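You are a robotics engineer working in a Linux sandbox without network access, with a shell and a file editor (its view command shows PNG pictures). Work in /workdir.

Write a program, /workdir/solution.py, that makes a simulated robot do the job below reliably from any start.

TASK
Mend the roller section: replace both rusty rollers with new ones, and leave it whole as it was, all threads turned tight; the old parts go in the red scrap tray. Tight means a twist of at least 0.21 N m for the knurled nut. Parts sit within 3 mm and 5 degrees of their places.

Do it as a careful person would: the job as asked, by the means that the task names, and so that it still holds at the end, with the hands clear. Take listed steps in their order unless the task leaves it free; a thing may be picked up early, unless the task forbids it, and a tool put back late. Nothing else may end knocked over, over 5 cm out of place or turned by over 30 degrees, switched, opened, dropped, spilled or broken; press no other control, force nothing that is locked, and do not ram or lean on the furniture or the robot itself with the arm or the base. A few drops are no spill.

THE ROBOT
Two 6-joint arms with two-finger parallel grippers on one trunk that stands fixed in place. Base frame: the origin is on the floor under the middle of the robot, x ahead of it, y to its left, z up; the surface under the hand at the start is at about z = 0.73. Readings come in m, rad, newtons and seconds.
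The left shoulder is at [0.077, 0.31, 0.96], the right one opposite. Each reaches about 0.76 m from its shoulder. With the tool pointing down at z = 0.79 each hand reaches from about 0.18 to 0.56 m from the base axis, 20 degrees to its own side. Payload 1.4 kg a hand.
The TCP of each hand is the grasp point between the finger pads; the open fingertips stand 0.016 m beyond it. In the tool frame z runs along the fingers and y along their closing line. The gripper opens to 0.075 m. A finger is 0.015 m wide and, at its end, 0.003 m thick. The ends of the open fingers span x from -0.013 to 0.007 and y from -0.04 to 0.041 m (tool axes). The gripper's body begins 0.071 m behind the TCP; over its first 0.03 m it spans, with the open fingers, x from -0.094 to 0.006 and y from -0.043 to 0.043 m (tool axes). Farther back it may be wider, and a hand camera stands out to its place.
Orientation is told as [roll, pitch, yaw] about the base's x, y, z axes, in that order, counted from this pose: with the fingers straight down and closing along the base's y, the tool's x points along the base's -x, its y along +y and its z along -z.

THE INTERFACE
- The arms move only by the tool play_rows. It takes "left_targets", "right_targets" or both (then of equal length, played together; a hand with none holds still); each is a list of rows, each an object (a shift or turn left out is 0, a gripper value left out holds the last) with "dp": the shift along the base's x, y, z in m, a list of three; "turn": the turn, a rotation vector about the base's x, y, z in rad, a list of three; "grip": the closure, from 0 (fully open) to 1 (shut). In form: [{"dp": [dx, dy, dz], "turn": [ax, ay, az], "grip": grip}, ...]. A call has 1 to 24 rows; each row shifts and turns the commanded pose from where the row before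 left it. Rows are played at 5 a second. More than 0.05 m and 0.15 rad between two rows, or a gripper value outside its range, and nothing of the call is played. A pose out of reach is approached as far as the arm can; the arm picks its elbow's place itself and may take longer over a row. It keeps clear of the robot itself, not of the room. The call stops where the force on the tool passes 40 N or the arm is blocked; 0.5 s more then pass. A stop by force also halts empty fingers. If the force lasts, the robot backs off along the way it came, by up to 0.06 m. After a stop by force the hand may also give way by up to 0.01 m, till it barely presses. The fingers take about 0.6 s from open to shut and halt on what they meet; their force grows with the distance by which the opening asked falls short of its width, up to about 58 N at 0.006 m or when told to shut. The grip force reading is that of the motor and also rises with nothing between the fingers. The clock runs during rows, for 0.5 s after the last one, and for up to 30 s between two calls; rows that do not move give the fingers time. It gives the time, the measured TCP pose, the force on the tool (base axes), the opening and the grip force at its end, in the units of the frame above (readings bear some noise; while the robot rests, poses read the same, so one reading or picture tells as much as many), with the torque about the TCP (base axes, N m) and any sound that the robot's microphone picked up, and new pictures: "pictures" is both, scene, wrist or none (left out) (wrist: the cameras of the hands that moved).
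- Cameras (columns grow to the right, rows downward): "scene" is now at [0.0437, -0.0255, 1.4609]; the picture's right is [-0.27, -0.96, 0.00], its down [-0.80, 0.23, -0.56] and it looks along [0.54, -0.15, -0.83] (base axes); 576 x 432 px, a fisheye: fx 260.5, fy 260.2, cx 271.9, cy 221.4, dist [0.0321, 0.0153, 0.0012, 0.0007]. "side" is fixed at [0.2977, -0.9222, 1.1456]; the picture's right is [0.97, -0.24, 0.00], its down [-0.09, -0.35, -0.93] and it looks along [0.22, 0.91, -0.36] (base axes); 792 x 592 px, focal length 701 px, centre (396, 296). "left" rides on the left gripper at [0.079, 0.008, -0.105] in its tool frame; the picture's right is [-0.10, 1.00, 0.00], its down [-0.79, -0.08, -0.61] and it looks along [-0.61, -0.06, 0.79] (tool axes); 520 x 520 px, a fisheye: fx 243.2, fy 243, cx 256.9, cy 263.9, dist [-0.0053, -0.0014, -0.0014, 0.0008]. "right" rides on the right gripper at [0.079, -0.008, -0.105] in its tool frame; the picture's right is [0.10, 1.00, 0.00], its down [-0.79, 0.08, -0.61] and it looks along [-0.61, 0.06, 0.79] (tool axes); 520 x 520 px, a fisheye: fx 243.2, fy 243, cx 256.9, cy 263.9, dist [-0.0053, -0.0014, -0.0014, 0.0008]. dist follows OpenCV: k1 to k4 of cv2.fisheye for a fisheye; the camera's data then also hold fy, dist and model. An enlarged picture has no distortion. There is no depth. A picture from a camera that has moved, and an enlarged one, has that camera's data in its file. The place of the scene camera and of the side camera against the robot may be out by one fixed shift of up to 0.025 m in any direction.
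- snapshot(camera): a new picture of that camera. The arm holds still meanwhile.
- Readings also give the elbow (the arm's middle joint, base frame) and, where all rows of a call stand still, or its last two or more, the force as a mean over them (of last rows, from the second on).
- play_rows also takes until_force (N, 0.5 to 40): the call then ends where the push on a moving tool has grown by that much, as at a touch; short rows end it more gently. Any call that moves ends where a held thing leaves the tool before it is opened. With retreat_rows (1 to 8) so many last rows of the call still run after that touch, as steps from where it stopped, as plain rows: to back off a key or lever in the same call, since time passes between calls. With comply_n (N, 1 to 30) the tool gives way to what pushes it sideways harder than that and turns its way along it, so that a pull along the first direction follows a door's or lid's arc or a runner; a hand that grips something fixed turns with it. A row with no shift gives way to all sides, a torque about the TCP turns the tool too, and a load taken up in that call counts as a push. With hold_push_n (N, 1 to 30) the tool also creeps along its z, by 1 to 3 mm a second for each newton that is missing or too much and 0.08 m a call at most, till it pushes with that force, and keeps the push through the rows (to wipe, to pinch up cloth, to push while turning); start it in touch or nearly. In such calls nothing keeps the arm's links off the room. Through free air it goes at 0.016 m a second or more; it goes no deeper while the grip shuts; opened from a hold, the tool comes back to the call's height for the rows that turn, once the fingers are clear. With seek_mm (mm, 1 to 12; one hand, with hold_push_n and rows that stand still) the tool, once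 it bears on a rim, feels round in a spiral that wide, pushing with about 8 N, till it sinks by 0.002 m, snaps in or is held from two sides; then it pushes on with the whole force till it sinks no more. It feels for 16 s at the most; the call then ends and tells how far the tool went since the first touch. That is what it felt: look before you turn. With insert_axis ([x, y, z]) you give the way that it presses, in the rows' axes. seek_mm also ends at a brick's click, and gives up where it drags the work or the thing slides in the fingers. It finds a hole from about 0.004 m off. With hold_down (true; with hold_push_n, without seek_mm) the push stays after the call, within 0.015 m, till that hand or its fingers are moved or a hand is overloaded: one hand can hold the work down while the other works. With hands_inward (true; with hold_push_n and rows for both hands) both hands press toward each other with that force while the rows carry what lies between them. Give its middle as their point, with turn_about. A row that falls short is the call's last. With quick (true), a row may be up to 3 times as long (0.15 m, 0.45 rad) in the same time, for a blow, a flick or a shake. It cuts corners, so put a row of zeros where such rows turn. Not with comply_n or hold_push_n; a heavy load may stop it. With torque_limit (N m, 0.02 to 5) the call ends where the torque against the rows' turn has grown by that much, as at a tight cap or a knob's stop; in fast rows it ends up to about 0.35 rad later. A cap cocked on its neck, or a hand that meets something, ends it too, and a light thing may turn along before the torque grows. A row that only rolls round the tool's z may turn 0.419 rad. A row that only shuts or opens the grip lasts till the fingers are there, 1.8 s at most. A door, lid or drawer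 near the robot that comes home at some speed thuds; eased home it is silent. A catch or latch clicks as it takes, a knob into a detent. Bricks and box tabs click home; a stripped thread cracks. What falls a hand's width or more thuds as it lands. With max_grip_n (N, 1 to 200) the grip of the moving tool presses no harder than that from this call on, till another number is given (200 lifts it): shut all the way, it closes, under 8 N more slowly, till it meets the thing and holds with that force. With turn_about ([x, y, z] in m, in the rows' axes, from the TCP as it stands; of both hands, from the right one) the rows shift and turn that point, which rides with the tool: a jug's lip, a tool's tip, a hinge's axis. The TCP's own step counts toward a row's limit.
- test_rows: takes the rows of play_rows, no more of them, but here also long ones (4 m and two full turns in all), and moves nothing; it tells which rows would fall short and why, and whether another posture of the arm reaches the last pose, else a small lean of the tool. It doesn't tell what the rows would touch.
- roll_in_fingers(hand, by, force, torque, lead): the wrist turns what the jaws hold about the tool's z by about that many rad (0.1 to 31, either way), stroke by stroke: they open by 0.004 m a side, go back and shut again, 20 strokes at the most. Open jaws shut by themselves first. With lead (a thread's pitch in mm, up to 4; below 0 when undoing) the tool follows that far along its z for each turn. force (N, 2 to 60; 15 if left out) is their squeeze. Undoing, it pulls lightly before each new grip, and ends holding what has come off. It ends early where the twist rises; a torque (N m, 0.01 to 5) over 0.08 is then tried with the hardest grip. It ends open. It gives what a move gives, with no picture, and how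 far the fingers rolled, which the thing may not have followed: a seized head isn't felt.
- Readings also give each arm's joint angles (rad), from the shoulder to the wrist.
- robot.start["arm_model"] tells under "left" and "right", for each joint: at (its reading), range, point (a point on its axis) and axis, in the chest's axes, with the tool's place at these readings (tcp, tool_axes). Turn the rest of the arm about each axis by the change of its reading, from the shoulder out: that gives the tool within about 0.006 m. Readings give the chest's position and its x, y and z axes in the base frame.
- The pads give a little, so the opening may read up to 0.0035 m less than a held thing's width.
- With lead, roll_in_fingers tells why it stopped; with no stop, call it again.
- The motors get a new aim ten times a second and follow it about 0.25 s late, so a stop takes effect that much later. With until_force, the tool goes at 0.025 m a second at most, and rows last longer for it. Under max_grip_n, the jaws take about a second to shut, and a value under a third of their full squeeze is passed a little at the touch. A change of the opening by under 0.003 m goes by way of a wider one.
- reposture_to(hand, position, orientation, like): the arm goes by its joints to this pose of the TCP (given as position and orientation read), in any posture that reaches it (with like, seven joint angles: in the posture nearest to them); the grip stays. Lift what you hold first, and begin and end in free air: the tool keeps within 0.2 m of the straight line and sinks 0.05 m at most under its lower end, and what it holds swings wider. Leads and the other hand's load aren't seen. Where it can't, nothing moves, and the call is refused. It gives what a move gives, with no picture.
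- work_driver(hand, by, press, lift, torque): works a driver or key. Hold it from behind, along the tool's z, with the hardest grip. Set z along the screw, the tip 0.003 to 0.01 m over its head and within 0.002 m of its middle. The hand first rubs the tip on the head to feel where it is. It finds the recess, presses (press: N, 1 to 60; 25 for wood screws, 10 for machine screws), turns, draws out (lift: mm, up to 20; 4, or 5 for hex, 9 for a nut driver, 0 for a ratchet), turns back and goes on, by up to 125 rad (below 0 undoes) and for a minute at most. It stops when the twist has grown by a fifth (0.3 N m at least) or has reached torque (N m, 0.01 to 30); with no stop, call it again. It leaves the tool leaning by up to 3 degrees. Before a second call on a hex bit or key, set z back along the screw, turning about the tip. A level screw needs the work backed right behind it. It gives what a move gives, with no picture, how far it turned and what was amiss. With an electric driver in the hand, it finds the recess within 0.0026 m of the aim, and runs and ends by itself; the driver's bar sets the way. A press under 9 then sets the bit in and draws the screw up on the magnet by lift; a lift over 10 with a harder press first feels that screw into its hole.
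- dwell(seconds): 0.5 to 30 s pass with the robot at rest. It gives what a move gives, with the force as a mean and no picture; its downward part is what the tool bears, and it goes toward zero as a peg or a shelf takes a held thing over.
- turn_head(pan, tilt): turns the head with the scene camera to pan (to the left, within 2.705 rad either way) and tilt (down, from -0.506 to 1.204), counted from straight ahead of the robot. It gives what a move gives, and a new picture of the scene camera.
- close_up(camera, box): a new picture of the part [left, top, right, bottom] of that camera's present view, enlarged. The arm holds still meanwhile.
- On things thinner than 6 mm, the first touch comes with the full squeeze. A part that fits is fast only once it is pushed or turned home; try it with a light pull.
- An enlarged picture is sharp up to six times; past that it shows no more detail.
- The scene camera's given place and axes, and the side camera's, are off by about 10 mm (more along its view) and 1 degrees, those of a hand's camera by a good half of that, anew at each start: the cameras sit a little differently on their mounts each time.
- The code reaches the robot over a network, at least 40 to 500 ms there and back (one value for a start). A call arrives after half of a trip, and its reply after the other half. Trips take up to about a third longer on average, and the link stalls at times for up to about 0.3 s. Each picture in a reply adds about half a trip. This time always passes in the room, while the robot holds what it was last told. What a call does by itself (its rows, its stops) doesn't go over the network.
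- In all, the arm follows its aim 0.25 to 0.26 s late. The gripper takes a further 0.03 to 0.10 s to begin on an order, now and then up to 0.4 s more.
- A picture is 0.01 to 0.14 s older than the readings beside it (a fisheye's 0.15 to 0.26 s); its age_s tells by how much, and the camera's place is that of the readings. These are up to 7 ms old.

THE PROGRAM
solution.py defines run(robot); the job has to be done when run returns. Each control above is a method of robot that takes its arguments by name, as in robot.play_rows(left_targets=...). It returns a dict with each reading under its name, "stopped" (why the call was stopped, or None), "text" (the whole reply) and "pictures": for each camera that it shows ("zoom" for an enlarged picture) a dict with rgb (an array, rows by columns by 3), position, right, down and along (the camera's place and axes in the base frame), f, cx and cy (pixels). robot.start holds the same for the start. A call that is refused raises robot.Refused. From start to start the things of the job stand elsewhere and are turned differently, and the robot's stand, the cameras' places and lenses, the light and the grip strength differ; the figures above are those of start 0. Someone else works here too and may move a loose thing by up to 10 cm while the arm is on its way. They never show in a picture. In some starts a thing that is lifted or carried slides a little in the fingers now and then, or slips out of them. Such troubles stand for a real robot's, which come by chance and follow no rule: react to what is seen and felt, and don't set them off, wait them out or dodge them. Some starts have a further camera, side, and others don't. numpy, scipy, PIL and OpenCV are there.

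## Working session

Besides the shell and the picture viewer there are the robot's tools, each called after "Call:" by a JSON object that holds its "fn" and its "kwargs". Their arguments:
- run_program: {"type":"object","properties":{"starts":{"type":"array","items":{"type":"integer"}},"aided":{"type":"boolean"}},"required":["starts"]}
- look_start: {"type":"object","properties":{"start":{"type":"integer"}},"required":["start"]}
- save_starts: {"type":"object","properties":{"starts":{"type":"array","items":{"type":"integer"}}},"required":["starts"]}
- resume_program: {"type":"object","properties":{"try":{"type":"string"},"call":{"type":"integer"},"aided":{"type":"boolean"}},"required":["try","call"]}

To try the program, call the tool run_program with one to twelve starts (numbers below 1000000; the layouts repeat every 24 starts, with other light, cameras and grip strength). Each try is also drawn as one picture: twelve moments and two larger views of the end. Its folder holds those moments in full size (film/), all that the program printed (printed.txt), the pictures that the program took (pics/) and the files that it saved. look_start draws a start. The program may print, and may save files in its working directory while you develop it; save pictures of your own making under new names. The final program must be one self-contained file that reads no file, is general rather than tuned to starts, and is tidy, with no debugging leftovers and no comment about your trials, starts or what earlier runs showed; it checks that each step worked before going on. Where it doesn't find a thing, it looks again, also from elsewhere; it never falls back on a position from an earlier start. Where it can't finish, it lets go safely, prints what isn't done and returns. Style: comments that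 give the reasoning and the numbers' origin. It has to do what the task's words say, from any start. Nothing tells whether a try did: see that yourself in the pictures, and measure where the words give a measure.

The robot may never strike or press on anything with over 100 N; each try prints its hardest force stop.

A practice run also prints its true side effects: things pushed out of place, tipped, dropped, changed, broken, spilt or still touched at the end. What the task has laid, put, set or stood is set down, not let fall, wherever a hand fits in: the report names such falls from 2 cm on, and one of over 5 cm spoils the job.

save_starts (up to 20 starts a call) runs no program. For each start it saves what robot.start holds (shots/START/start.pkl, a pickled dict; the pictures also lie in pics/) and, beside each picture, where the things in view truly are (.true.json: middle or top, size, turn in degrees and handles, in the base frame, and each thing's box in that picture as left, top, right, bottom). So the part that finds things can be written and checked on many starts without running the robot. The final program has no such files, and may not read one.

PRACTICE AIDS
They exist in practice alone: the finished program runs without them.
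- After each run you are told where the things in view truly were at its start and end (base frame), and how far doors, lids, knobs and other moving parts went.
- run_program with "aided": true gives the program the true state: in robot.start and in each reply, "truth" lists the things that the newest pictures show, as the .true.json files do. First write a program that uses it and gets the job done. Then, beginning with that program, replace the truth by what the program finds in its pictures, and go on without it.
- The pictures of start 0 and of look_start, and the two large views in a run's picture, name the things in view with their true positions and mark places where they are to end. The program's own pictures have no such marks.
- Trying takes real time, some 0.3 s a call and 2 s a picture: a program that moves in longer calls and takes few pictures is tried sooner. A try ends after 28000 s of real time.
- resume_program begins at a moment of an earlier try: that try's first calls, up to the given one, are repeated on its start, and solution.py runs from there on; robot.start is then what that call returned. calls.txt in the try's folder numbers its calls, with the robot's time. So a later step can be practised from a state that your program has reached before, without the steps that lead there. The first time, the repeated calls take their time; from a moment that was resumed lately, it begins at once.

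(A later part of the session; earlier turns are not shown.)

```bash
cd /workdir; wc -l src/*.py; cat src/p10_geom.py src/p30_kin.py src/p40_arm.py
```

```text
  235 src/p10_geom.py
   94 src/p15_parts.py
   46 src/p17_grip.py
  184 src/p20_fit.py
  201 src/p25_find.py
   57 src/p30_kin.py
  290 src/p40_arm.py
  174 src/p50_plan.py
  105 src/p55_nut.py
  241 src/p58_bench.py
  309 src/p60_job.py
 1936 total
import functools

import cv2
import numpy as np
from scipy.spatial import ConvexHull
from scipy.spatial.transform import Rotation

X, Y, Z = np.eye(3)
DOWN = np.diag([-1.0, 1.0, -1.0])


def rot(vector):
    return Rotation.from_rotvec(vector).as_matrix()


def rotvec(matrix):
    return Rotation.from_matrix(matrix).as_rotvec()


def pose(position=(0, 0, 0), axes=None):
    """A rigid placement as a 4 x 4 matrix."""
    T = np.eye(4)
    T[:3, 3] = position
    if axes is not None:
        T[:3, :3] = axes
    return T


def turned(vector):
    return pose(axes=rot(vector))


def inv(T):
    return pose(-T[:3, :3].T @ T[:3, 3], T[:3, :3].T)


def apply(T, points):
    return np.asarray(points) @ T[:3, :3].T + T[:3, 3]


def unit(v):
    return v / np.maximum(np.linalg.norm(v, axis=-1, keepdims=True), 1e-12)


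def moved(T, twist, about=None):
    """T shifted by twist[:3] and turned by twist[3:] about a point (its own origin if none is given)."""
    about = T[:3, 3] if about is None else np.asarray(about)
    R = rot(twist[3:])
    return pose(about + twist[:3] + R @ (T[:3, 3] - about), R @ T[:3, :3])


def between(A, B):
    """The twist that takes A to B."""
    return np.r_[B[:3, 3] - A[:3, 3], rotvec(B[:3, :3] @ A[:3, :3].T)]


def wrap(angle, period=2 * np.pi):
    return (angle + period / 2) % period - period / 2


def heading(v):
    return np.arctan2(v[1], v[0])


def tool_axes(yaw, lean=0.0):
    """The tool pointing down, leant so that its tip is ahead of the wrist, then turned about the vertical."""
    return rot(Z * yaw) @ rot(-Y * lean) @ DOWN


class View:
    """A picture with its lens. T places the camera in the base frame."""

    def __init__(self, picture):
        self.rgb = np.asarray(picture["rgb"], np.float32)
        axes = np.column_stack([picture[k] for k in ("right", "down", "along")])
        self.T = pose(picture["position"], Rotation.from_matrix(axes).as_matrix())
        self.f = np.array([picture["f"], picture.get("fy", picture["f"])], float)
        self.c = np.array([picture["cx"], picture["cy"]], float)
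        self.dist = np.asarray(picture["dist"], float) if picture.get("model") == "fisheye" else None

    def bend(self, angle):
        a2 = angle * angle
        k = self.dist
        return angle * (1 + a2 * (k[0] + a2 * (k[1] + a2 * (k[2] + a2 * k[3]))))

    def project(self, points):
        p = (np.asarray(points) - self.T[:3, 3]) @ self.T[:3, :3]
        if self.dist is None:
            return p[..., :2] / np.maximum(p[..., 2:], 1e-6) * self.f + self.c
        r = np.maximum(np.hypot(p[..., 0], p[..., 1]), 1e-9)
        return p[..., :2] * (self.bend(np.arctan2(r, p[..., 2])) / r)[..., None] * self.f + self.c

    def rays(self, pixels):
        m = (np.asarray(pixels, float) - self.c) / self.f
        if self.dist is None:
            return unit(np.concatenate([m, np.ones_like(m[..., :1])], -1)) @ self.T[:3, :3].T
        r = np.maximum(np.linalg.norm(m, axis=-1, keepdims=True), 1e-9)
        angle = r.copy()
        for _ in range(6):
            angle *= r / self.bend(angle)
        return np.concatenate([m / r * np.sin(angle), np.cos(angle)], -1) @ self.T[:3, :3].T

    def on_level(self, pixels, z):
        d = self.rays(pixels)
        return self.T[:3, 3] + d * ((z - self.T[2, 3]) / d[..., 2:])

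    def shows(self, pixels, margin=3):
        h, w = self.rgb.shape[:2]
        u, v = pixels[..., 0], pixels[..., 1]
        inside = (u > margin) & (u < w - 1 - margin) & (v > margin) & (v < h - 1 - margin)
        if self.dist is not None:
            # The picture's round border lies about half its width from the centre.
            inside &= np.linalg.norm(pixels - self.c, axis=-1) < 0.505 * w - margin
        return inside

    def sample(self, pixels, image=None):
        """Colours at an n x m x 2 array of places."""
        return cv2.remap(self.rgb if image is None else image, pixels.astype(np.float32), None, cv2.INTER_LINEAR,
                         borderMode=cv2.BORDER_REPLICATE)


class Block:
    """A convex solid, given by its corners."""

    def __init__(self, corners, stuff, traced=True):
        self.corners = np.asarray(corners, float)
        self.stuff, self.traced = stuff, traced
        planes = ConvexHull(self.corners).equations
        self.planes = planes[np.unique(planes.round(5), axis=0, return_index=True)[1]]
        on = np.abs(self.corners @ self.planes[:, :3].T + self.planes[:, 3]) < 1e-6
        self.edges = [(i, j, on[i] & on[j]) for i in range(len(on)) for j in range(i) if (on[i] & on[j]).sum() > 1]

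    def hit(self, eye, rays):
        height = self.planes[:, :3] @ eye + self.planes[:, 3]
        slope = rays @ self.planes[:, :3].T
        t = -height / np.where(np.abs(slope) < 1e-12, 1e-12, slope)
        enter = np.where(slope < 0, t, -np.inf).max(1)
        leave = np.where(slope < 0, np.inf, t).min(1)
        return np.where((enter < leave) & (enter > 0), enter, np.inf)

    def distance(self, points):
        """Never more than the true distance, and below zero inside."""
        return (points @ self.planes[:, :3].T + self.planes[:, 3]).max(1)

    def outline(self, eye, pitch):
        """Pieces of the edges that face the eye, as (points, tangents), one point for each `pitch` radians."""
        facing = self.planes[:, :3] @ eye + self.planes[:, 3] > 0
        return [stretch(self.corners[i], self.corners[j], eye, pitch) for i, j, faces in self.edges
                if (faces & facing).any()]


class Drum:
    """A round solid from a to b."""

    def __init__(self, a, b, radius, stuff, traced=True):
        self.a, self.b, self.radius = np.asarray(a, float), np.asarray(b, float), radius
        self.stuff, self.traced = stuff, traced
        self.length = np.linalg.norm(self.b - self.a)
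        self.axis = (self.b - self.a) / self.length
        self.corners = np.array([end + side * radius * np.sqrt(1 - self.axis ** 2)
                                 for end in (self.a, self.b) for side in (-1, 1)])

    def distance(self, points):
        along = (points - self.a) @ self.axis
        across = np.linalg.norm(points - self.a - along[:, None] * self.axis, axis=1) - self.radius
        beyond = np.abs(along - self.length / 2) - self.length / 2
        return np.where((across > 0) & (beyond > 0), np.hypot(across, beyond), np.maximum(across, beyond))

    def hit(self, eye, rays):
        e = eye - self.a
        e_along, r_along = e @ self.axis, rays @ self.axis
        e_across, r_across = e - e_along * self.axis, rays - r_along[:, None] * self.axis
        a = np.maximum((r_across ** 2).sum(1), 1e-12)
        b = r_across @ e_across
        square = b * b - a * (e_across @ e_across - self.radius ** 2)
        root = np.sqrt(np.maximum(square, 0))
        r_along = np.where(np.abs(r_along) < 1e-12, 1e-12, r_along)
        t0, t1 = -e_along / r_along, (self.length - e_along) / r_along
        enter = np.maximum((-b - root) / a, np.minimum(t0, t1))
        leave = np.minimum((-b + root) / a, np.maximum(t0, t1))
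        return np.where((square > 0) & (enter < leave) & (enter > 0), enter, np.inf)

    def outline(self, eye, pitch):
        e = eye - self.a
        across = e - (e @ self.axis) * self.axis
        e1 = unit(across + 1e-9)
        e2 = np.cross(self.axis, e1)
        pieces = []
        for end in (self.a, self.b):
            count = int(np.clip(2 * np.pi * self.radius / np.linalg.norm(eye - end) / pitch, 12, 160))
            angle = (np.arange(count)[:, None] + 0.5) * 2 * np.pi / count
            pieces.append((end + self.radius * (np.cos(angle) * e1 + np.sin(angle) * e2),
                           np.cos(angle) * e2 - np.sin(angle) * e1))
        cos = self.radius / max(np.linalg.norm(across), 1e-9)
        if cos < 1 and self.length > 0.001:
            for side in (-1, 1):
                out = self.radius * (cos * e1 + side * np.sqrt(1 - cos * cos) * e2)
                pieces.append(stretch(self.a + out, self.b + out, eye, pitch))
        return pieces


def stretch(a, b, eye, pitch):
    angle = np.arccos(np.clip(unit(a - eye) @ unit(b - eye), -1, 1))
    count = max(1, int(angle / pitch))
    share = (np.arange(count)[:, None] + 0.5) / count
    return a + share * (b - a), np.tile(unit(b - a), (count, 1))


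def box(xs, ys, zs, stuff, traced=True):
    return Block([(x, y, z) for x in xs for y in ys for z in zs], stuff, traced)


class Body:
    """Solids that move as one; T places them in the base frame."""

    def __init__(self, solids, T):
        self.solids, self.T = solids, T
        corners = np.vstack([solid.corners for solid in solids])
        self.low, self.high = corners.min(0), corners.max(0)

    def at(self, T):
        return Body(self.solids, T)


def clearance(poses, balls, bodies, horizon=0.03):
    """For each pose, the least gap between the balls (x, y, z, radius) that it carries and the bodies."""
    points = (np.einsum("nij,bj->nbi", poses[:, :3, :3], balls[:, :3]) + poses[:, None, :3, 3]).reshape(-1, 3)
    radii = np.tile(balls[:, 3], len(poses))
    gaps = np.full(len(points), horizon)
    for body in bodies:
        local = apply(inv(body.T), points)
        near = np.flatnonzero(np.maximum(body.low - local, local - body.high).max(1) < radii + horizon)
        for solid in body.solids if len(near) else ():
            gaps[near] = np.minimum(gaps[near], solid.distance(local[near]) - radii[near])
    return gaps.reshape(len(poses), len(balls)).min(1)


class Chain:
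    """The joints of one arm, from robot.start["arm_model"]: one about the vertical, three that pitch in the
    arm's plane, and two that cross in the wrist."""

    def __init__(self, model, chest):
        self.used = [i for i, (low, high) in enumerate(model["range"]) if high > low]
        self.at, self.range, points, axes = (np.array(model[k], float)[self.used]
                                             for k in ("at", "range", "point", "axis"))
        self.points, self.axes = apply(chest, points), unit(axes) @ chest[:3, :3].T
        self.cross = np.array([np.cross(np.eye(3), a) for a in self.axes])
        self.tool = chest @ pose(model["tcp"], Rotation.from_matrix(np.transpose(model["tool_axes"])).as_matrix())
        self.upright, J, points = self.forward(np.zeros(6))
        self.upright_axes = J[3:].T
        wrist = points[4] + J[3:, 4] * ((points[5] - points[4]) @ J[3:, 4])
        self.wrist = apply(inv(self.upright), wrist)
        # In the arm's plane a point is a complex number, up + 1j * out, so that pitching multiplies it.
        self.base = points[0]
        self.links = np.diff([(p - self.base) @ (1j, 0, 1) for p in (self.base, *points[1:4], wrist)])
        self.straight = np.angle(self.links[1] / self.links[2])
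        # The elbow's end is where it is nearly straight; the other joints stay a little inside their ranges.
        self.limits = self.range.T + np.array([[0.01], [-0.01]])
        self.limits[0, 2] = self.straight + 0.15

    def forward(self, q):
        """The tool's pose, its twist for each joint, and a point on each joint's axis."""
        angle = (q - self.at)[:, None, None]
        turns = np.eye(3) + np.sin(angle) * self.cross + (1 - np.cos(angle)) * (self.cross @ self.cross)
        R, t = np.eye(3), np.zeros(3)
        points, axes = np.empty((6, 3)), np.empty((6, 3))
        for i in range(6):
            points[i], axes[i] = R @ self.points[i] + t, R @ self.axes[i]
            R = R @ turns[i]
            t = points[i] - R @ self.points[i]
        T = pose(t, R) @ self.tool
        return T, np.vstack([np.cross(axes, T[:3, 3] - points).T, axes.T]), points

    def backward(self, poses):
        """The angles, with the elbow up, for many poses; one that is too far gives a straight elbow."""
        wrist = poses[:, :3, :3] @ self.wrist + poses[:, :3, 3] - self.base
        swing = np.arctan2(wrist[:, 1], wrist[:, 0])
        R = rot(-swing[:, None] * Z) @ poses[:, :3, :3]
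        pitch = np.arctan2(R[:, 0, 2], R[:, 2, 2]) % (2 * np.pi)
        q5 = np.arccos(np.clip(R[:, :, 2] @ self.upright[:3, 2], -1, 1))
        rest = rot(-q5[:, None] * self.upright_axes[4]) @ rot(-pitch[:, None] * Y) @ R @ self.upright[:3, :3].T
        start, upper, lower, last = self.links
        span = wrist[:, 2] + 1j * np.hypot(wrist[:, 0], wrist[:, 1]) - start - last * np.exp(1j * pitch)
        cos = (np.abs(span) ** 2 - abs(upper) ** 2 - abs(lower) ** 2) / (2 * abs(upper) * abs(lower))
        q3 = self.straight + np.arccos(np.clip(cos, -1, 1))
        q2 = np.angle(span / (upper + lower * np.exp(1j * q3)))
        return np.column_stack([swing * self.upright_axes[0, 2], q2, q3, pitch - q2 - q3, q5,
                                rotvec(rest) @ self.upright_axes[5]])

    def room(self, q):
        """How far (rad) each joint is from its nearer end."""
        return np.minimum(q - self.limits[0], self.limits[1] - q)


class Calibration:
    """Where a hand and its camera truly are, given the motors' angles: a Kalman filter over the joints' offsets,
    their sag under gravity and their slack, the camera's seat on its mount, the arm's place against the work,
    and a small rest that holds only near the last posture seen."""

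    OFFSET, SAG, SLACK, MOUNT, BASE, REST = (slice(6 * i, 6 * i + 6) for i in range(6))
    REST_SIZE = np.r_[[0.0004] * 3, [0.0015] * 3]

    def __init__(self, chain, mount):
        self.chain, self.mount = chain, mount
        self.x = np.zeros(36)
        self.x[self.SLACK] = (0.0025, 0.0005, 0.0005, 0.001, 0.002, 0.0015)
        # Doubts in m and rad, sized so that the hand may be some millimetres and degrees off, as it is said to be.
        self.P = np.diag(np.r_[0.02, 0.02, 0.02, 0.03, 0.03, 0.03,
                               0, 0.002, 0.002, 0.008, 0.008, 0,
                               0.001, 0.0005, 0.0005, 0.001, 0.001, 0.001,
                               0.007, 0.005, 0.007, 0.006, 0.006, 0.008,
                               0.013, 0.013, 0.002, 0.003, 0.003, 0.013, self.REST_SIZE] ** 2)
        self.seen_at = chain.at
        self.load = 0.0

    def gravity(self, q):
        """Rough joint torques (N m) from the weights of the links and the load; only their run matters."""
        T, J, points = self.chain.forward(q)
        places = np.array([points[0], points[1:3].mean(0), points[2:4].mean(0), points[4], points[5],
                           apply(T, (-0.044, 0, -0.1))])
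        weights = np.array([0, 14, 10, 4.5, 4, 7])[:, None]
        moment = np.cumsum((weights * places)[::-1], 0)[::-1] - np.cumsum(weights[::-1], 0)[::-1] * points
        return (np.cross(moment, -Z) * J[3:].T).sum(1) - self.load * J[2]

    def fading(self, q):
        return np.exp(-np.linalg.norm(q - self.seen_at) / 0.8)

    def joint_error(self, q, side):
        return self.x[self.OFFSET] + self.x[self.SAG] * self.gravity(q) - self.x[self.SLACK] * side

    def base(self):
        return moved(np.eye(4), self.x[self.BASE], self.chain.base)

    def tool(self, q, side=0):
        """`side` tells for each joint which way (-1 to 1) its motor has taken up the slack."""
        T = self.base() @ self.chain.forward(q + self.joint_error(q, side))[0]
        return moved(T, self.x[self.REST] * self.fading(q))

    def postures(self, poses):
        """Motor angles for many true poses at once, good to some mrad."""
        return self.chain.backward(inv(self.base()) @ poses) - self.joint_error(self.seen_at, 0)

    def angles(self, T):
        """The motor angles, with the slack centred, that put the tool at the true pose T."""
        asked = T
        for _ in range(2):
            asked = T @ inv(self.tool(self.postures(asked[None])[0])) @ asked
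        return self.postures(asked[None])[0]

    def camera_seat(self):
        return moved(self.mount, self.x[self.MOUNT])

    def slopes(self, q, side):
        """How the camera's twist about its own centre depends on the filter's state."""
        T = self.tool(q, side)
        eye = apply(T, self.camera_seat()[:3, 3])

        def carried(pivot):
            A = np.eye(6)
            A[:3, 3:] = np.cross(np.eye(3), eye - pivot).T
            return A

        J = carried(T[:3, 3]) @ self.chain.forward(q)[1]
        return np.hstack([J, J * self.gravity(q), -J * side, np.kron(np.eye(2), T[:3, :3]),
                          carried(self.chain.base), carried(T[:3, 3])])

    def arrive(self, q):
        keep = np.ones(36)
        keep[self.REST] = self.fading(q)
        self.x, self.P = self.x * keep, self.P * np.outer(keep, keep)
        self.P[self.REST, self.REST] += np.diag(self.REST_SIZE ** 2) * (1.05 - keep[-1] ** 2)
        self.seen_at = q

    def doubt(self, q, side):
        H = self.slopes(q, side)
        return H @ self.P @ H.T

    def update(self, H, error, noise):
        gain = self.P @ H.T @ np.linalg.inv(H @ self.P @ H.T + noise)
        self.x = self.x + gain @ error
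        self.P = self.P - gain @ H @ self.P
        self.P = (self.P + self.P.T) / 2


class Setback(Exception):
    """A step went wrong in a way that a new try may mend."""


def miss(A, B, span):
    """How far apart two poses put points that lie up to `span` from their origin."""
    twist = between(A, B)
    return np.hypot(np.linalg.norm(twist[:3]), span * np.linalg.norm(twist[3:]))


class Arm:
    """One arm, moved in true poses. Each joint follows its aim only once that leads by a dead band, and its link
    follows the motor only once the slack is taken up; both are added to the aim in the direction of travel."""

    # For each joint: a step too small to count as travel (rad), how much later than the big joints it follows (s),
    # and its stiffness (N m per rad), taken from the lag under a known load.
    STILL = np.array([0.001, 0.002, 0.002, 0.003, 0.003, 0.003])
    LATE = np.array([0, 0, 0, 0.12, 0.12, 0.12])
    STIFFNESS = np.array([80, 80, 80, 10, 10, 10])

    def __init__(self, robot, name):
        self.robot, self.name = robot, name
        start = robot.start
        self.chain = Chain(start["arm_model"][name], pose(start["chest position"], np.transpose(start["chest axes"])))
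        self.q, self.side = self.chain.at, np.zeros(6)
        self.held, self.grasp = None, None
        self.read(start)
        self.cal = Calibration(self.chain, inv(self.chain.forward(self.q)[0]) @ View(start["pictures"][name]).T)
        self.sent = self.chain.forward(self.q)[0]
        # Dead bands in rad, toward smaller and toward larger angles; they are refined as the arm moves.
        self.lead = np.array([-1, 1])[:, None] * np.array([0.0055, 0.02, 0.012, 0.014, 0.014, 0.015])

    def read(self, reply):
        self.reply = reply
        axes = Rotation.from_euler("xyz", reply[self.name + "_orientation"]).as_matrix() @ DOWN
        self.note(pose(reply[self.name + "_position"], axes), np.array(reply[self.name + "_joint angles"])[self.chain.used])
        self.width = reply[self.name + "_grip_width"]

    def note(self, T, angles):
        """Takes in a reading. The pose has more digits than the angles, so it is used to refine them."""
        near, J, _ = self.chain.forward(angles)
        JW = J.T * np.array([1, 1, 1, 0.04, 0.04, 0.04])
        q = angles + np.linalg.solve(JW @ J + 0.001 * np.eye(6), JW @ between(near, T))
        self.arrive(q, self.q, self.side)

    def arrive(self, q, start, side):
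        """The motors are at q, where they went straight from `start` with their slack taken up to `side`."""
        self.q, self.side = q, np.clip(side + (q - start) / 0.003, -1, 1)
        if self.held:
            self.held.T = self.tool @ self.grasp

    @property
    def tool(self):
        return self.cal.tool(self.q, self.side)

    def body(self):
        return Body(hand_solids(self.width), self.tool)

    def carry(self, thing):
        """From now on this thing, or none, moves with the hand."""
        self.held = thing
        self.grasp = None if thing is None else inv(self.tool) @ thing.T
        self.cal.load = 0.0 if thing is None else thing.kind.grip.weight

    def play(self, aims, widths=None, quick=False, **options):
        """Sends joint aims, one for each row, as steps of the tool's pose. The robot takes rows to four decimals,
        so it is the rounded steps that are added up to know its commanded pose."""
        if self.sent is None:
            self.resume()
        rows, longest = [], np.array([0.049, 0.148]) * (3 if quick else 1)
        for i, aim in enumerate(aims):
            T = self.chain.forward(aim)[0]
            parts = 1 + int((np.linalg.norm(between(self.sent, T).reshape(2, 3), axis=1) / longest).max())
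            for left in range(parts, 0, -1):
                step = (between(self.sent, T) / left).round(4)
                self.sent = moved(self.sent, step)
                rows.append({"dp": step[:3].tolist(), "turn": step[3:].tolist()})
                if widths is not None:
                    rows[-1]["grip"] = float(1 - widths[i] / FULL_OPENING)
        for first in range(0, len(rows), 24):
            self.read(self.robot.play_rows(**{self.name + "_targets": rows[first:first + 24]}, quick=quick, **options))
            if self.reply["stopped"] or any("out of reach" in key for key in self.reply):
                self.sent = None
                raise Setback(self.reply["stopped"] or f"the {self.name} arm fell short")

    def resume(self):
        """After rows were cut short, sets the commanded pose anew to where the arm is."""
        self.rest()
        q = np.clip(self.q + self.sag(self.q), *self.chain.limits)
        T, like = self.chain.forward(q)[0], np.zeros(7)
        like[self.chain.used] = q
        position, angles = T[:3, 3].round(4), Rotation.from_matrix(T[:3, :3] @ DOWN).as_euler("xyz").round(4)
        self.read(self.robot.reposture_to(hand=self.name, position=position.tolist(), orientation=angles.tolist(),
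                                          like=like.tolist()))
        self.sent = pose(position, Rotation.from_euler("xyz", angles).as_matrix() @ DOWN)

    def rest(self):
        """Waits for steady readings; they swing for a moment when the hand strains against something fixed."""
        for _ in range(4):
            before = self.tool
            self.read(self.robot.dwell(seconds=0.5))
            if miss(before, self.tool, 0.03) < 0.001:
                break

    def sag(self, q, push=0.0):
        """What the aims need to bear the load, less a downward push (N) that the tool is to give."""
        return (self.cal.load - push) * self.chain.forward(q)[1][2] / self.STIFFNESS

    def follow(self, postures, rest=3, width=None, free=True, push=0.0, **options):
        """Drags the links through postures, one for each row, and rests for some rows. In free air, how far the
        joints that moved to the last then trail their aims corrects their dead bands."""
        slack = np.abs(self.cal.x[Calibration.SLACK])
        middle, half = self.lead.mean(0), (self.lead[1] - self.lead[0]) / 2 + slack
        aims, way = [], np.zeros(6)
        start, turned_at, side = self.q, self.q, self.side
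        mark = before = self.q - slack * self.side
        for q in postures + postures[-1:] * rest:
            moving = np.abs(q - mark) > self.STILL
            turns = moving & (np.sign(q - mark) == -way)
            turned_at, side = np.where(turns, mark + slack * way, turned_at), np.where(turns, way, side)
            way, mark = np.where(moving, np.sign(q - mark), way), np.where(moving, q, mark)
            aim = q + self.sag(q, push) + middle + way * half + self.LATE * (q - before) / 0.2
            aims.append(np.clip(aim, *self.chain.limits))
            before = q
        self.play(aims, None if width is None else [width] * len(aims), **options)
        self.arrive(self.q, turned_at, side)
        if free and rest > 2:
            off = aims[-1] - self.q - self.sag(self.q) - np.where(way > 0, self.lead[1], self.lead[0])
            slid = (np.abs(postures[-1] - ([start] + postures)[-4:][0]) > 0.008) & (way != 0)
            self.lead[(way > 0).astype(int), np.arange(6)] += 0.7 * slid * np.clip(off, -0.012, 0.012)

    def line(self, A, B, speed):
        """Postures on the straight way from pose A to pose B, one for each row of 0.2 s."""
        twist = between(A, B)
        count = 1 + int(max(np.linalg.norm(twist[:3]) / (0.2 * speed), np.linalg.norm(twist[3:]) / 0.1))
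        return [self.cal.angles(moved(A, twist * (i + 1) / count)) for i in range(count)]

    def glide(self, T, speed, **options):
        self.follow(self.line(self.tool, T, speed), **options)

    def run_up(self, q):
        """A short way down to posture q on which every joint moves enough to slide evenly instead of jumping."""
        J = self.chain.forward(q)[1]
        back = np.linalg.solve(J.T @ J + 1e-4 * np.eye(6), J.T @ np.r_[0, 0, 0.008, 0, 0, 0])
        back[[0, 4, 5]] = 1e-6 * np.array([1, -np.sign(J[:3, 0] @ J[:3, 4]), 1])
        back = np.sign(back) * np.clip(np.abs(back), (0.009, 0.02, 0.02, 0.02, 0.02, 0.02), 0.05)
        return [q + share * back for share in (1, 1, 1, 2 / 3, 1 / 3, 0)]

    def settle(self, T, within, span, tries=3):
        """Comes down to T again and again until the tool is there."""
        for _ in range(tries):
            if miss(self.tool, T, span) < within:
                break
            self.follow(self.run_up(self.cal.angles(T)))

    def set_width(self, width, **options):
        """Moves the fingers while the aim is drawn back to where the arm is, so that nothing springs or presses."""
        self.follow([self.q - np.abs(self.cal.x[Calibration.SLACK]) * self.side], 2, width, free=False, **options)

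    def look(self):
        """A picture from this hand, placed where the camera is believed to be."""
        view = View(self.robot.snapshot(camera=self.name)["pictures"][self.name])
        self.note(view.T @ inv(self.cal.mount), self.q)
        self.place(view)
        return view

    def place(self, view):
        view.T = self.tool @ self.cal.camera_seat()
        if self.held:
            self.held.T = self.tool @ self.grasp

    def learn_mount(self, view):
        """The fingers show where the camera sits against them; False if they were not found."""
        view.T = self.cal.camera_seat()
        tips = np.array([0, 0, 0.005])
        motion, share, _ = fit(view, [Body(hand_solids(self.width), np.eye(4))], [], view.T[:3, 3], spread(0.006, 0.3))
        if share > 0.6:
            H = np.zeros((3, 36))
            H[:, Calibration.MOUNT] = np.hstack([np.eye(3), np.cross(np.eye(3), tips - view.T[:3, 3]).T])
            self.cal.update(H, apply(inv(motion), tips) - tips, np.diag([0.0005, 0.0003, 0.0005]) ** 2)
        self.place(view)
        return share > 0.6

    def learn_pose(self, view, exact, rough, others):
        """Corrects the calibration by the edges of bodies whose places are known; False if they were not found.
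        The `rough` ones, which have some play, only help to find the `exact` ones."""
        cal, eye = self.cal, view.T[:3, 3]
        cal.arrive(self.q)
        loose = 4 * cal.doubt(self.q, self.side) + spread(0.0015, 0.4) ** 2
        root, others = np.linalg.cholesky(loose), [self.body(), *others]
        first = fit(view, exact + rough, others, eye, root)[0]
        motion, share, information = fit(view, exact, rough + others, eye, root, between(view.T, first @ view.T))
        if share < 0.45:
            return False
        noise = np.linalg.inv(information + np.linalg.inv(loose)) + spread(0.0001, 0.03) ** 2
        cal.update(cal.slopes(self.q, self.side), between(view.T, inv(motion) @ view.T), noise)
        self.place(view)
        return True
```

```bash
cd /workdir; cat src/p55_nut.py src/p60_job.py
```

```text
# The studs are M8 with the standard pitch; a nut is free once it has risen by 7.5 mm.
THREAD_PITCH = 0.00125
THREAD_TURNS = 6
# The twist grows by about 0.9 N m for each radian past the seat. The joints' friction adds up to 0.15 N m to its
# reading, so this reading leaves a good margin over the 0.21 N m asked for.
TIGHT_READING = 0.37


class Wrench:
    """Turns a nut about its stud, stroke by stroke, within a window of headings."""

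    def __init__(self, arm, nut, grasp, window):
        self.arm, self.nut, self.grasp = arm, nut, grasp
        self.first, self.last = window
        self.middle = np.mean(window)
        self.turns = 0.0
        self.gauge()

    def gauge(self):
        """Takes the number of turns that the nut is off its seat from its height."""
        self.turns = np.clip((self.nut.T[2, 3] - self.nut.home[2, 3]) / THREAD_PITCH, 0, THREAD_TURNS)

    def nut_at(self, angle, turns):
        return pose(self.nut.home[:3, 3] + np.clip(turns, 0, THREAD_TURNS) * THREAD_PITCH * Z, rot(Z * angle))

    @property
    def angle(self):
        return self.middle + wrap(heading((self.arm.tool @ inv(self.grasp))[:3, 0]) - self.middle)

    def arc(self, end, pitched, sink=0.0):
        """Postures from here to a heading, which follow the thread if `pitched`. A leaning hand swings the whole
        arm, so it takes smaller steps."""
        start, step = self.angle, 0.36 / (1 + 2 * np.arccos(-self.grasp[2, 2]))
        poses = np.array([self.nut_at(a, self.turns + pitched * (a - start) / (2 * np.pi)) @ self.grasp
                          for a in np.linspace(start, end, 2 + int(abs(end - start) / step))])
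        poses[1:, 2, 3] -= sink
        return [self.arm.cal.angles(T) for T in poses]

    def swing(self, end):
        """Opens the fingers and takes them around the knob to a heading."""
        postures = self.arc(end, False)
        self.arm.follow(postures[:1] * 2 + postures, 1, NUT_GRIP.opening, free=False, quick=True)

    def stroke(self, end, sink=0.0):
        """Grips the knob and turns the hand to a heading. A nut that is tight slips in the fingers."""
        start, postures = self.angle, self.arc(end, True, sink)
        wait = 3 if self.arm.width > NUT_GRIP.size + 0.003 else 0
        self.arm.follow(postures[:1] * wait + postures[1:], 2, 0.0, free=False, quick=True)
        self.turns += (self.angle - start) / (2 * np.pi)
        self.nut.T = self.nut_at(0, self.turns)
        if not NUT_GRIP.fits(self.arm.width):
            raise Setback("the fingers lost the nut")

    def comes_off(self):
        """A light pull: the soft arm gives 5 to 20 N if the nut stays. If it comes, the hand now carries it."""
        arm = self.arm
        arm.rest()
        before = arm.tool
        arm.glide(raised(before, 0.022), 0.04, free=False)
        arm.rest()
        if arm.tool[2, 3] - before[2, 3] < 0.01:
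            arm.glide(before, 0.02, free=False, rest=1)
            return False
        self.nut.T, self.nut.seated = arm.tool @ inv(self.grasp), False
        arm.carry(self.nut)
        return True

    def undo(self):
        """Unscrews the nut. Near the thread's end the fingers open only after a pull has shown that it holds."""
        while self.turns < 2 * THREAD_TURNS:
            self.swing(self.first)
            self.stroke(self.last)
            if self.turns > THREAD_TURNS - 0.5 and self.comes_off():
                return
        raise Setback("the nut does not come off")

    def catch(self):
        """Turns a nut that rests on its stud, pressing a little, until the thread holds it."""
        self.turns = THREAD_TURNS
        self.stroke(self.first, sink=0.004)
        while self.turns > THREAD_TURNS - 1.4:
            self.swing(self.last)
            self.stroke(self.first, sink=0.004)
        if self.comes_off():
            raise Setback("the nut did not catch the thread")

    def twist(self):
        return self.arm.reply[self.arm.name + "_torque"][2]

    def do_up(self):
        """Runs the nut down. Its last turn goes in small steps, since fingers that turn on around a tight knob
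        soon roll off it."""
        while self.turns > -2:
            self.swing(self.last)
            if self.turns > 1.1:
                self.stroke(max(self.first, self.angle - 2 * np.pi * (self.turns - 1)))
            while self.turns <= 1.1 and self.angle > self.first + 0.1:
                self.stroke(max(self.first, self.angle - 0.2))
                if self.twist() > TIGHT_READING:
                    self.arm.rest()
                    if self.twist() > TIGHT_READING:
                        return
        raise Setback("the nut does not get tight")


NUDGES = 0.001 * np.array([(0, 0, 0), (0, 0, 0), (2, 0, 0), (-2, 0, 0), (0, 0, 0), (0, 1.5, 0), (0, -1.5, 0),
                           (3.5, 0, 0), (-3.5, 0, 0), (0, 0, 0)])


class Job(Bench):
    """The moves of the repair. Each step starts from what is known, so that it can be begun again at any point."""

    def attempt(self, step, *args):
        """Does a step, with new tries after setbacks."""
        for self.setbacks in range(len(NUDGES)):
            try:
                if self.setbacks:
                    self.recover()
                return step(*args)
            except Setback as setback:
                reason = str(setback)
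        raise GiveUp(reason)

    def recover(self):
        """Brings the working hand into free air, with its load if it still has it."""
        for arm in self.out:
            arm.rest()
            if arm.held and not arm.held.kind.grip.fits(arm.width):
                arm.held.lost = True
                arm.carry(None)
            if not arm.held and arm.reply[arm.name + "_gripper_force"] > 5:
                arm.set_width(min(arm.width + 0.018, FULL_OPENING))
            if arm.tool[2, 3] < TABLE_Z + 0.12:
                above, height = lifted(arm, arm.q, 0.05), arm.tool[2, 3]
                try:
                    arm.follow(route(arm, above, arm.width, []) + arm.run_up(above))
                finally:
                    if arm.held and arm.tool[2, 3] < min(height + 0.015, TABLE_Z + 0.11):
                        # What keeps the load from rising also bears it.
                        arm.held.lost = True
                        arm.carry(None)

    def holder(self, thing):
        return next((arm for arm in self.arms if arm.held is thing), None)

    def reach(self, arm, thing, T):
        """Puts the open fingers around a thing at the tool pose T, which follows the thing if that is a little off.
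        False if something has been moved by more, so that the way has to be planned anew."""
        grip, before = thing.kind.grip, thing.T
        self.go(arm, T @ BACK, grip.opening)
        view = self.look(arm)
        if not thing.seated or thing.kind is NUT:
            self.locate(view, thing)
        if miss(before, thing.T, grip.span) > 0.006 or self.changes(view, T[:3, 3], thing):
            return False
        T = thing.T @ inv(before) @ T
        arm.settle(T @ BACK, 0.004, 0.03)
        arm.glide(T, 0.04)
        if miss(arm.tool, T, 0.03) < 0.008:
            arm.settle(T, 0.002, 0.03, 2)
        if miss(arm.tool, T, 0.03) > 0.005:
            raise Setback(f"the fingers did not get around the {thing.kind.name}")
        return True

    def seize(self, arm, thing):
        """Grips a thing and lifts it clear; one that sticks is let be."""
        grip, start, was = thing.kind.grip, arm.tool, (thing.T, thing.seated)
        arm.set_width(0.0)
        if not grip.fits(arm.width):
            raise Setback(f"the fingers did not close on the {thing.kind.name}")
        arm.carry(thing)
        thing.seated = False
        arm.glide(raised(arm.tool, grip.lift), 0.03, free=False)
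        arm.rest()
        if thing.T[2, 3] - was[0][2, 3] < 0.5 * grip.lift:
            arm.glide(start, 0.03, free=False)
            self.let_go(arm, grip)
            thing.T, thing.seated = was
            raise Setback(f"the {thing.kind.name} sticks")
        self.check_grasp(arm)

    def lower(self, arm, goals, costs, within):
        """Sets the held thing down at the best of some poses, aimed to `within` m. False if none is in reach, and
        None if something there has been moved."""
        thing, grip = arm.held, arm.held.kind.grip
        cost = strain(arm, goals @ inv(arm.grasp), grip, self.bodies(thing), costs)
        if not np.isfinite(cost.min()):
            return False
        # Should the pictures mislead by a little, later tries aim a little beside the goal.
        goal = goals[cost.argmin()] @ pose(NUDGES[self.setbacks])
        above = raised(goal, grip.lift)
        self.go(arm, above @ inv(arm.grasp))
        if self.changes(self.check_grasp(arm), goal[:3, 3], thing):
            return None
        for _ in range(3):
            if miss(thing.T, above, grip.span) < within:
                break
            arm.settle(above @ inv(arm.grasp), within, grip.span)
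            self.check_grasp(arm)
        arm.glide(raised(goal, -0.002) @ inv(arm.grasp), 0.025, free=False, rest=1)
        arm.glide(raised(goal, -0.002) @ inv(arm.grasp), 0.025, free=False, push=3.0)
        arm.rest()
        if thing.T[2, 3] - goal[2, 3] > 0.002 + within:
            raise Setback(f"the {thing.kind.name} did not go down into its place")
        return True

    def let_go(self, arm, grip):
        arm.carry(None)
        arm.set_width(grip.opening)
        arm.glide(arm.tool @ BACK, 0.06)

    def places(self, thing, step=0.015, turn=15):
        """Free places on the mat for a thing; near ones are the cheaper."""
        kept_free = [body for owner, body in self.reserved.items() if owner is not thing]
        poses, costs = spots(thing, self.mat, self.bodies(thing) + kept_free, step, turn)
        costs += 5 * np.linalg.norm(poses[:, :3, 3] - thing.T[:3, 3], axis=1)
        costs += 20 * np.maximum(0, np.min([np.linalg.norm(poses[:, :2, 3] - arm.chain.base[:2], axis=1)
                                            for arm in self.arms], 0) - 0.45)
        costs += 0.5 * (1 - poses[:, :3, 0] @ thing.T[:3, 0])
        kept = np.argsort(costs)[:300]
        return poses[kept], costs[kept]

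    def plan(self, thing, goals, costs):
        """The arm and the tool pose to take a thing with, and where that arm is to put it: at the goals if one arm
        can do it all, else at a stop from which either can take it on."""
        grip, obstacles = thing.kind.grip, self.bodies(thing)
        thing.T = raised(thing.T, max(0, TABLE_Z + thing.kind.rest - thing.T[2, 3]))
        options = []
        for arm in self.arms:
            cost, tools = best_holds(arm, grip, thing.T[None], [0], goals, obstacles)
            cost += costs + (arm not in self.out)
            options.append((cost.min(), arm, tools[cost.argmin()], goals, costs))
        # A way that strains the arm badly is worse than a second pick, which counts as 6.
        if min(option[0] for option in options) > 12:
            stops, onward = self.places(thing, 0.04, 30)
            empty = self.empty_seats(thing) if grip is ROLLER_GRIP else []
            stops, onward = np.array([*stops, *empty]), np.r_[onward, np.zeros(len(empty))]
            onward += 6 + np.min([best_holds(arm, grip, goals, costs, stops, obstacles)[0] for arm in self.arms], 0)
            for arm in self.arms:
                cost, tools = best_holds(arm, grip, thing.T[None], [0], stops, obstacles)
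                options.append(((cost + onward).min(), arm, tools[(cost + onward).argmin()], stops, onward))
        best = min(options, key=lambda option: option[0])
        if not np.isfinite(best[0]):
            raise Setback(f"no way was found to move the {thing.kind.name}")
        return best[1:]

    def move(self, thing, choose_goals, within, done):
        """Takes a thing toward the poses that `choose_goals` gives with their costs, until it is seen to be `done`."""
        grip = thing.kind.grip
        for _ in range(10):
            self.search(thing)
            arm = self.holder(thing)
            if arm is None and done(thing):
                return
            stops, costs = goals, _ = choose_goals(thing)
            if arm is None:
                arm, T, stops, costs = self.plan(thing, goals, costs)
                if not self.reach(arm, thing, T):
                    continue
                self.seize(arm, thing)
            down = self.lower(arm, *variants(grip, stops, costs), within if stops is goals else 0.002)
            if down is False:
                down = self.lower(arm, *variants(grip, *self.places(thing, 0.03, 30)), 0.004)
            if down is False:
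                raise Setback(f"the {thing.kind.name} can't be set down as it is held")
            if down:
                self.let_go(arm, grip)
                self.locate(self.look(arm), thing)
        raise Setback(f"the {thing.kind.name} did not get to its place")

    def reserve(self, bars):
        """Keeps places free for both bars, lest the first one or a nut is parked where it leaves no room."""
        options = []
        for bar in bars:
            poses, costs = self.places(bar)
            others = self.bodies(bar, *self.all_of(NUT))
            costs += np.min([best_holds(arm, BAR_GRIP, bar.T[None], [0], poses, others)[0] for arm in self.arms], 0)
            options.append((poses, np.minimum(costs, 99)))
        (firsts, first_costs), (seconds, second_costs) = options
        gaps = np.array([clearance(seconds, BAR_GRIP.balls, [bars[0].at(T)], 0.06) for T in firsts])
        total = first_costs[:, None] + second_costs + np.where(gaps > 0.02, (0.025 / gaps.clip(0.02)) ** 2, 99)
        i, j = np.unravel_index(total.argmin(), total.shape)
        self.reserved = {bars[0]: bars[0].at(firsts[i]), bars[1]: bars[1].at(seconds[j])}

    def park(self, thing):
        """Lays a part on the mat, clear of the section."""
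        def parked(thing):
            clear = clearance(thing.T[None], thing.kind.grip.balls, [self.frame])[0] > 0.004
            return clear and thing.T[2, 3] < TABLE_Z + thing.kind.rest + 0.008

        self.move(thing, self.places, 0.004, parked)
        self.reserved.pop(thing, None)

    def scrap(self, roller):
        tray, olds = self.all_of(TRAY)[0], self.all_of(OLD_ROLLER)

        def inside(thing):
            """Both ends of the axle are within the walls and under their rim."""
            return np.all(np.abs(apply(inv(tray.T) @ thing.T, (-0.1 * X, 0.1 * X))) < (0.121, 0.076, 0.04))

        def goals(thing):
            poses, costs = tray_places(self.arms, tray, self.bodies(thing), not any(map(inside, olds)))
            if not len(poses):
                raise Setback("there is no room in the tray")
            return poses, costs

        if self.holder(roller) is None:
            self.search(tray)
            self.locate(self.look_at(tray.T[:3, 3], self.varied((0.0, 0.6, -0.6))[0]), tray)
        self.move(roller, goals, 0.004, inside)

    def seat(self, part, within):
        """Puts a part in its place in the section and makes sure that it sits there."""
        self.move(part, lambda thing: (thing.home[None], np.zeros(1)), within, lambda thing: misfit(thing) < 1)
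        part.seated = True
        if part.kind is BAR:
            part.T = part.home

    def wrench(self, nut):
        options = [(*turning(arm, nut.home[:3, 3], self.bodies(nut)), arm) for arm in self.arms]
        merit, grasp, window, arm = max(options, key=lambda option: option[0] + (option[3] in self.out))
        if grasp is None:
            raise GiveUp("a nut is out of reach")
        return Wrench(arm, nut, grasp, window)

    def wrench_on(self, nut):
        """A hand around a nut that is on its stud."""
        wrench = self.wrench(nut)
        if not self.reach(wrench.arm, nut, wrench.nut_at(wrench.middle, wrench.turns) @ wrench.grasp):
            raise Setback("the nut is not as it was")
        wrench.gauge()
        return wrench

    def take_off(self, nut):
        self.search(nut)
        if nut.seated:
            wrench = self.wrench_on(nut)
            wrench.undo()
            self.check_grasp(wrench.arm)
        self.park(nut)

    def put_on(self, nut):
        """Brings a nut to its stud and starts it on the thread."""
        wrench = self.wrench(nut)
        arm = wrench.arm
        if self.holder(nut) is None:
            cost = strain(arm, nut.T @ NUT_GRIP.alike @ wrench.grasp, NUT_GRIP, self.bodies(nut))
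            nut.T = nut.T @ NUT_GRIP.alike[cost.argmin()]
            if not self.reach(arm, nut, nut.T @ wrench.grasp):
                raise Setback("the nut has been moved")
            self.seize(arm, nut)
        # The nearer to the window's end it goes on, the longer is the first stroke, which has to catch the thread.
        starts = np.array([wrench.nut_at(a, THREAD_TURNS) for a in np.linspace(wrench.last, wrench.middle, 6)])
        if not self.lower(arm, starts, 0.3 * np.arange(6), 0.0006):
            raise Setback("the nut can't be brought over its stud")
        self.check_grasp(arm)
        off = nut.T[:3, 3] - starts[0, :3, 3]
        if off[2] > 0.003 or np.linalg.norm(off[:2]) > 0.003:
            raise Setback("the nut did not slip over its stud")
        arm.carry(None)
        nut.seated = True
        wrench.catch()
        return wrench

    def screw_on(self, nut):
        self.search(nut)
        wrench = self.wrench_on(nut) if nut.seated else self.put_on(nut)
        wrench.do_up()
        wrench.swing(wrench.middle)
        wrench.arm.glide(wrench.arm.tool @ BACK, 0.06)
        self.locate(self.look(wrench.arm), nut)
        if misfit(nut) > 0.8:
            self.wrench_on(nut).undo()
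            raise Setback("the nut jammed above its seat")

    def steps(self):
        """The repair as (what is to be done, step, arguments); the parts are known after the first step."""
        yield "find the parts", self.survey
        for arm in sorted(self.arms, key=lambda arm: -np.linalg.norm(self.frame.T[:3, 3] - arm.chain.base)):
            yield "measure the arms", self.calibrate, arm
        for thing in self.spares + self.all_of(TRAY):
            yield "find the parts", self.search, thing
        nuts, bars, olds = (self.all_of(kind) for kind in (NUT, BAR, OLD_ROLLER))
        yield "find room for the bars", self.reserve, bars
        for nut in nuts:
            yield "take the nuts off", self.take_off, nut
        for bar in bars:
            yield "take the bars off", self.park, bar
        for old in olds:
            yield "put the rusty rollers in the tray", self.scrap, old
        if self.spares[0].home is None:
            # The seats are in the order of v, so the spares' ways don't cross.
            self.spares.sort(key=lambda spare: apply(inv(self.frame.T), spare.T[:3, 3])[1])
        for spare, old in zip(self.spares, olds):
            spare.home = old.home
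            yield "fit the new rollers", self.seat, spare, 0.0015
        for bar in bars[::-1]:
            yield "put the bars back", self.seat, bar, 0.0008
        for nut in nuts[::-1]:
            yield "screw the nuts tight", self.screw_on, nut
        for arm in self.arms:
            yield "clear the hands", self.stow, arm


def run(robot):
    job = Job(robot)
    for task, *step in job.steps():
        try:
            job.attempt(*step)
        except GiveUp as reason:
            print(f"Not done: could not {task} ({reason}).")
            return
```

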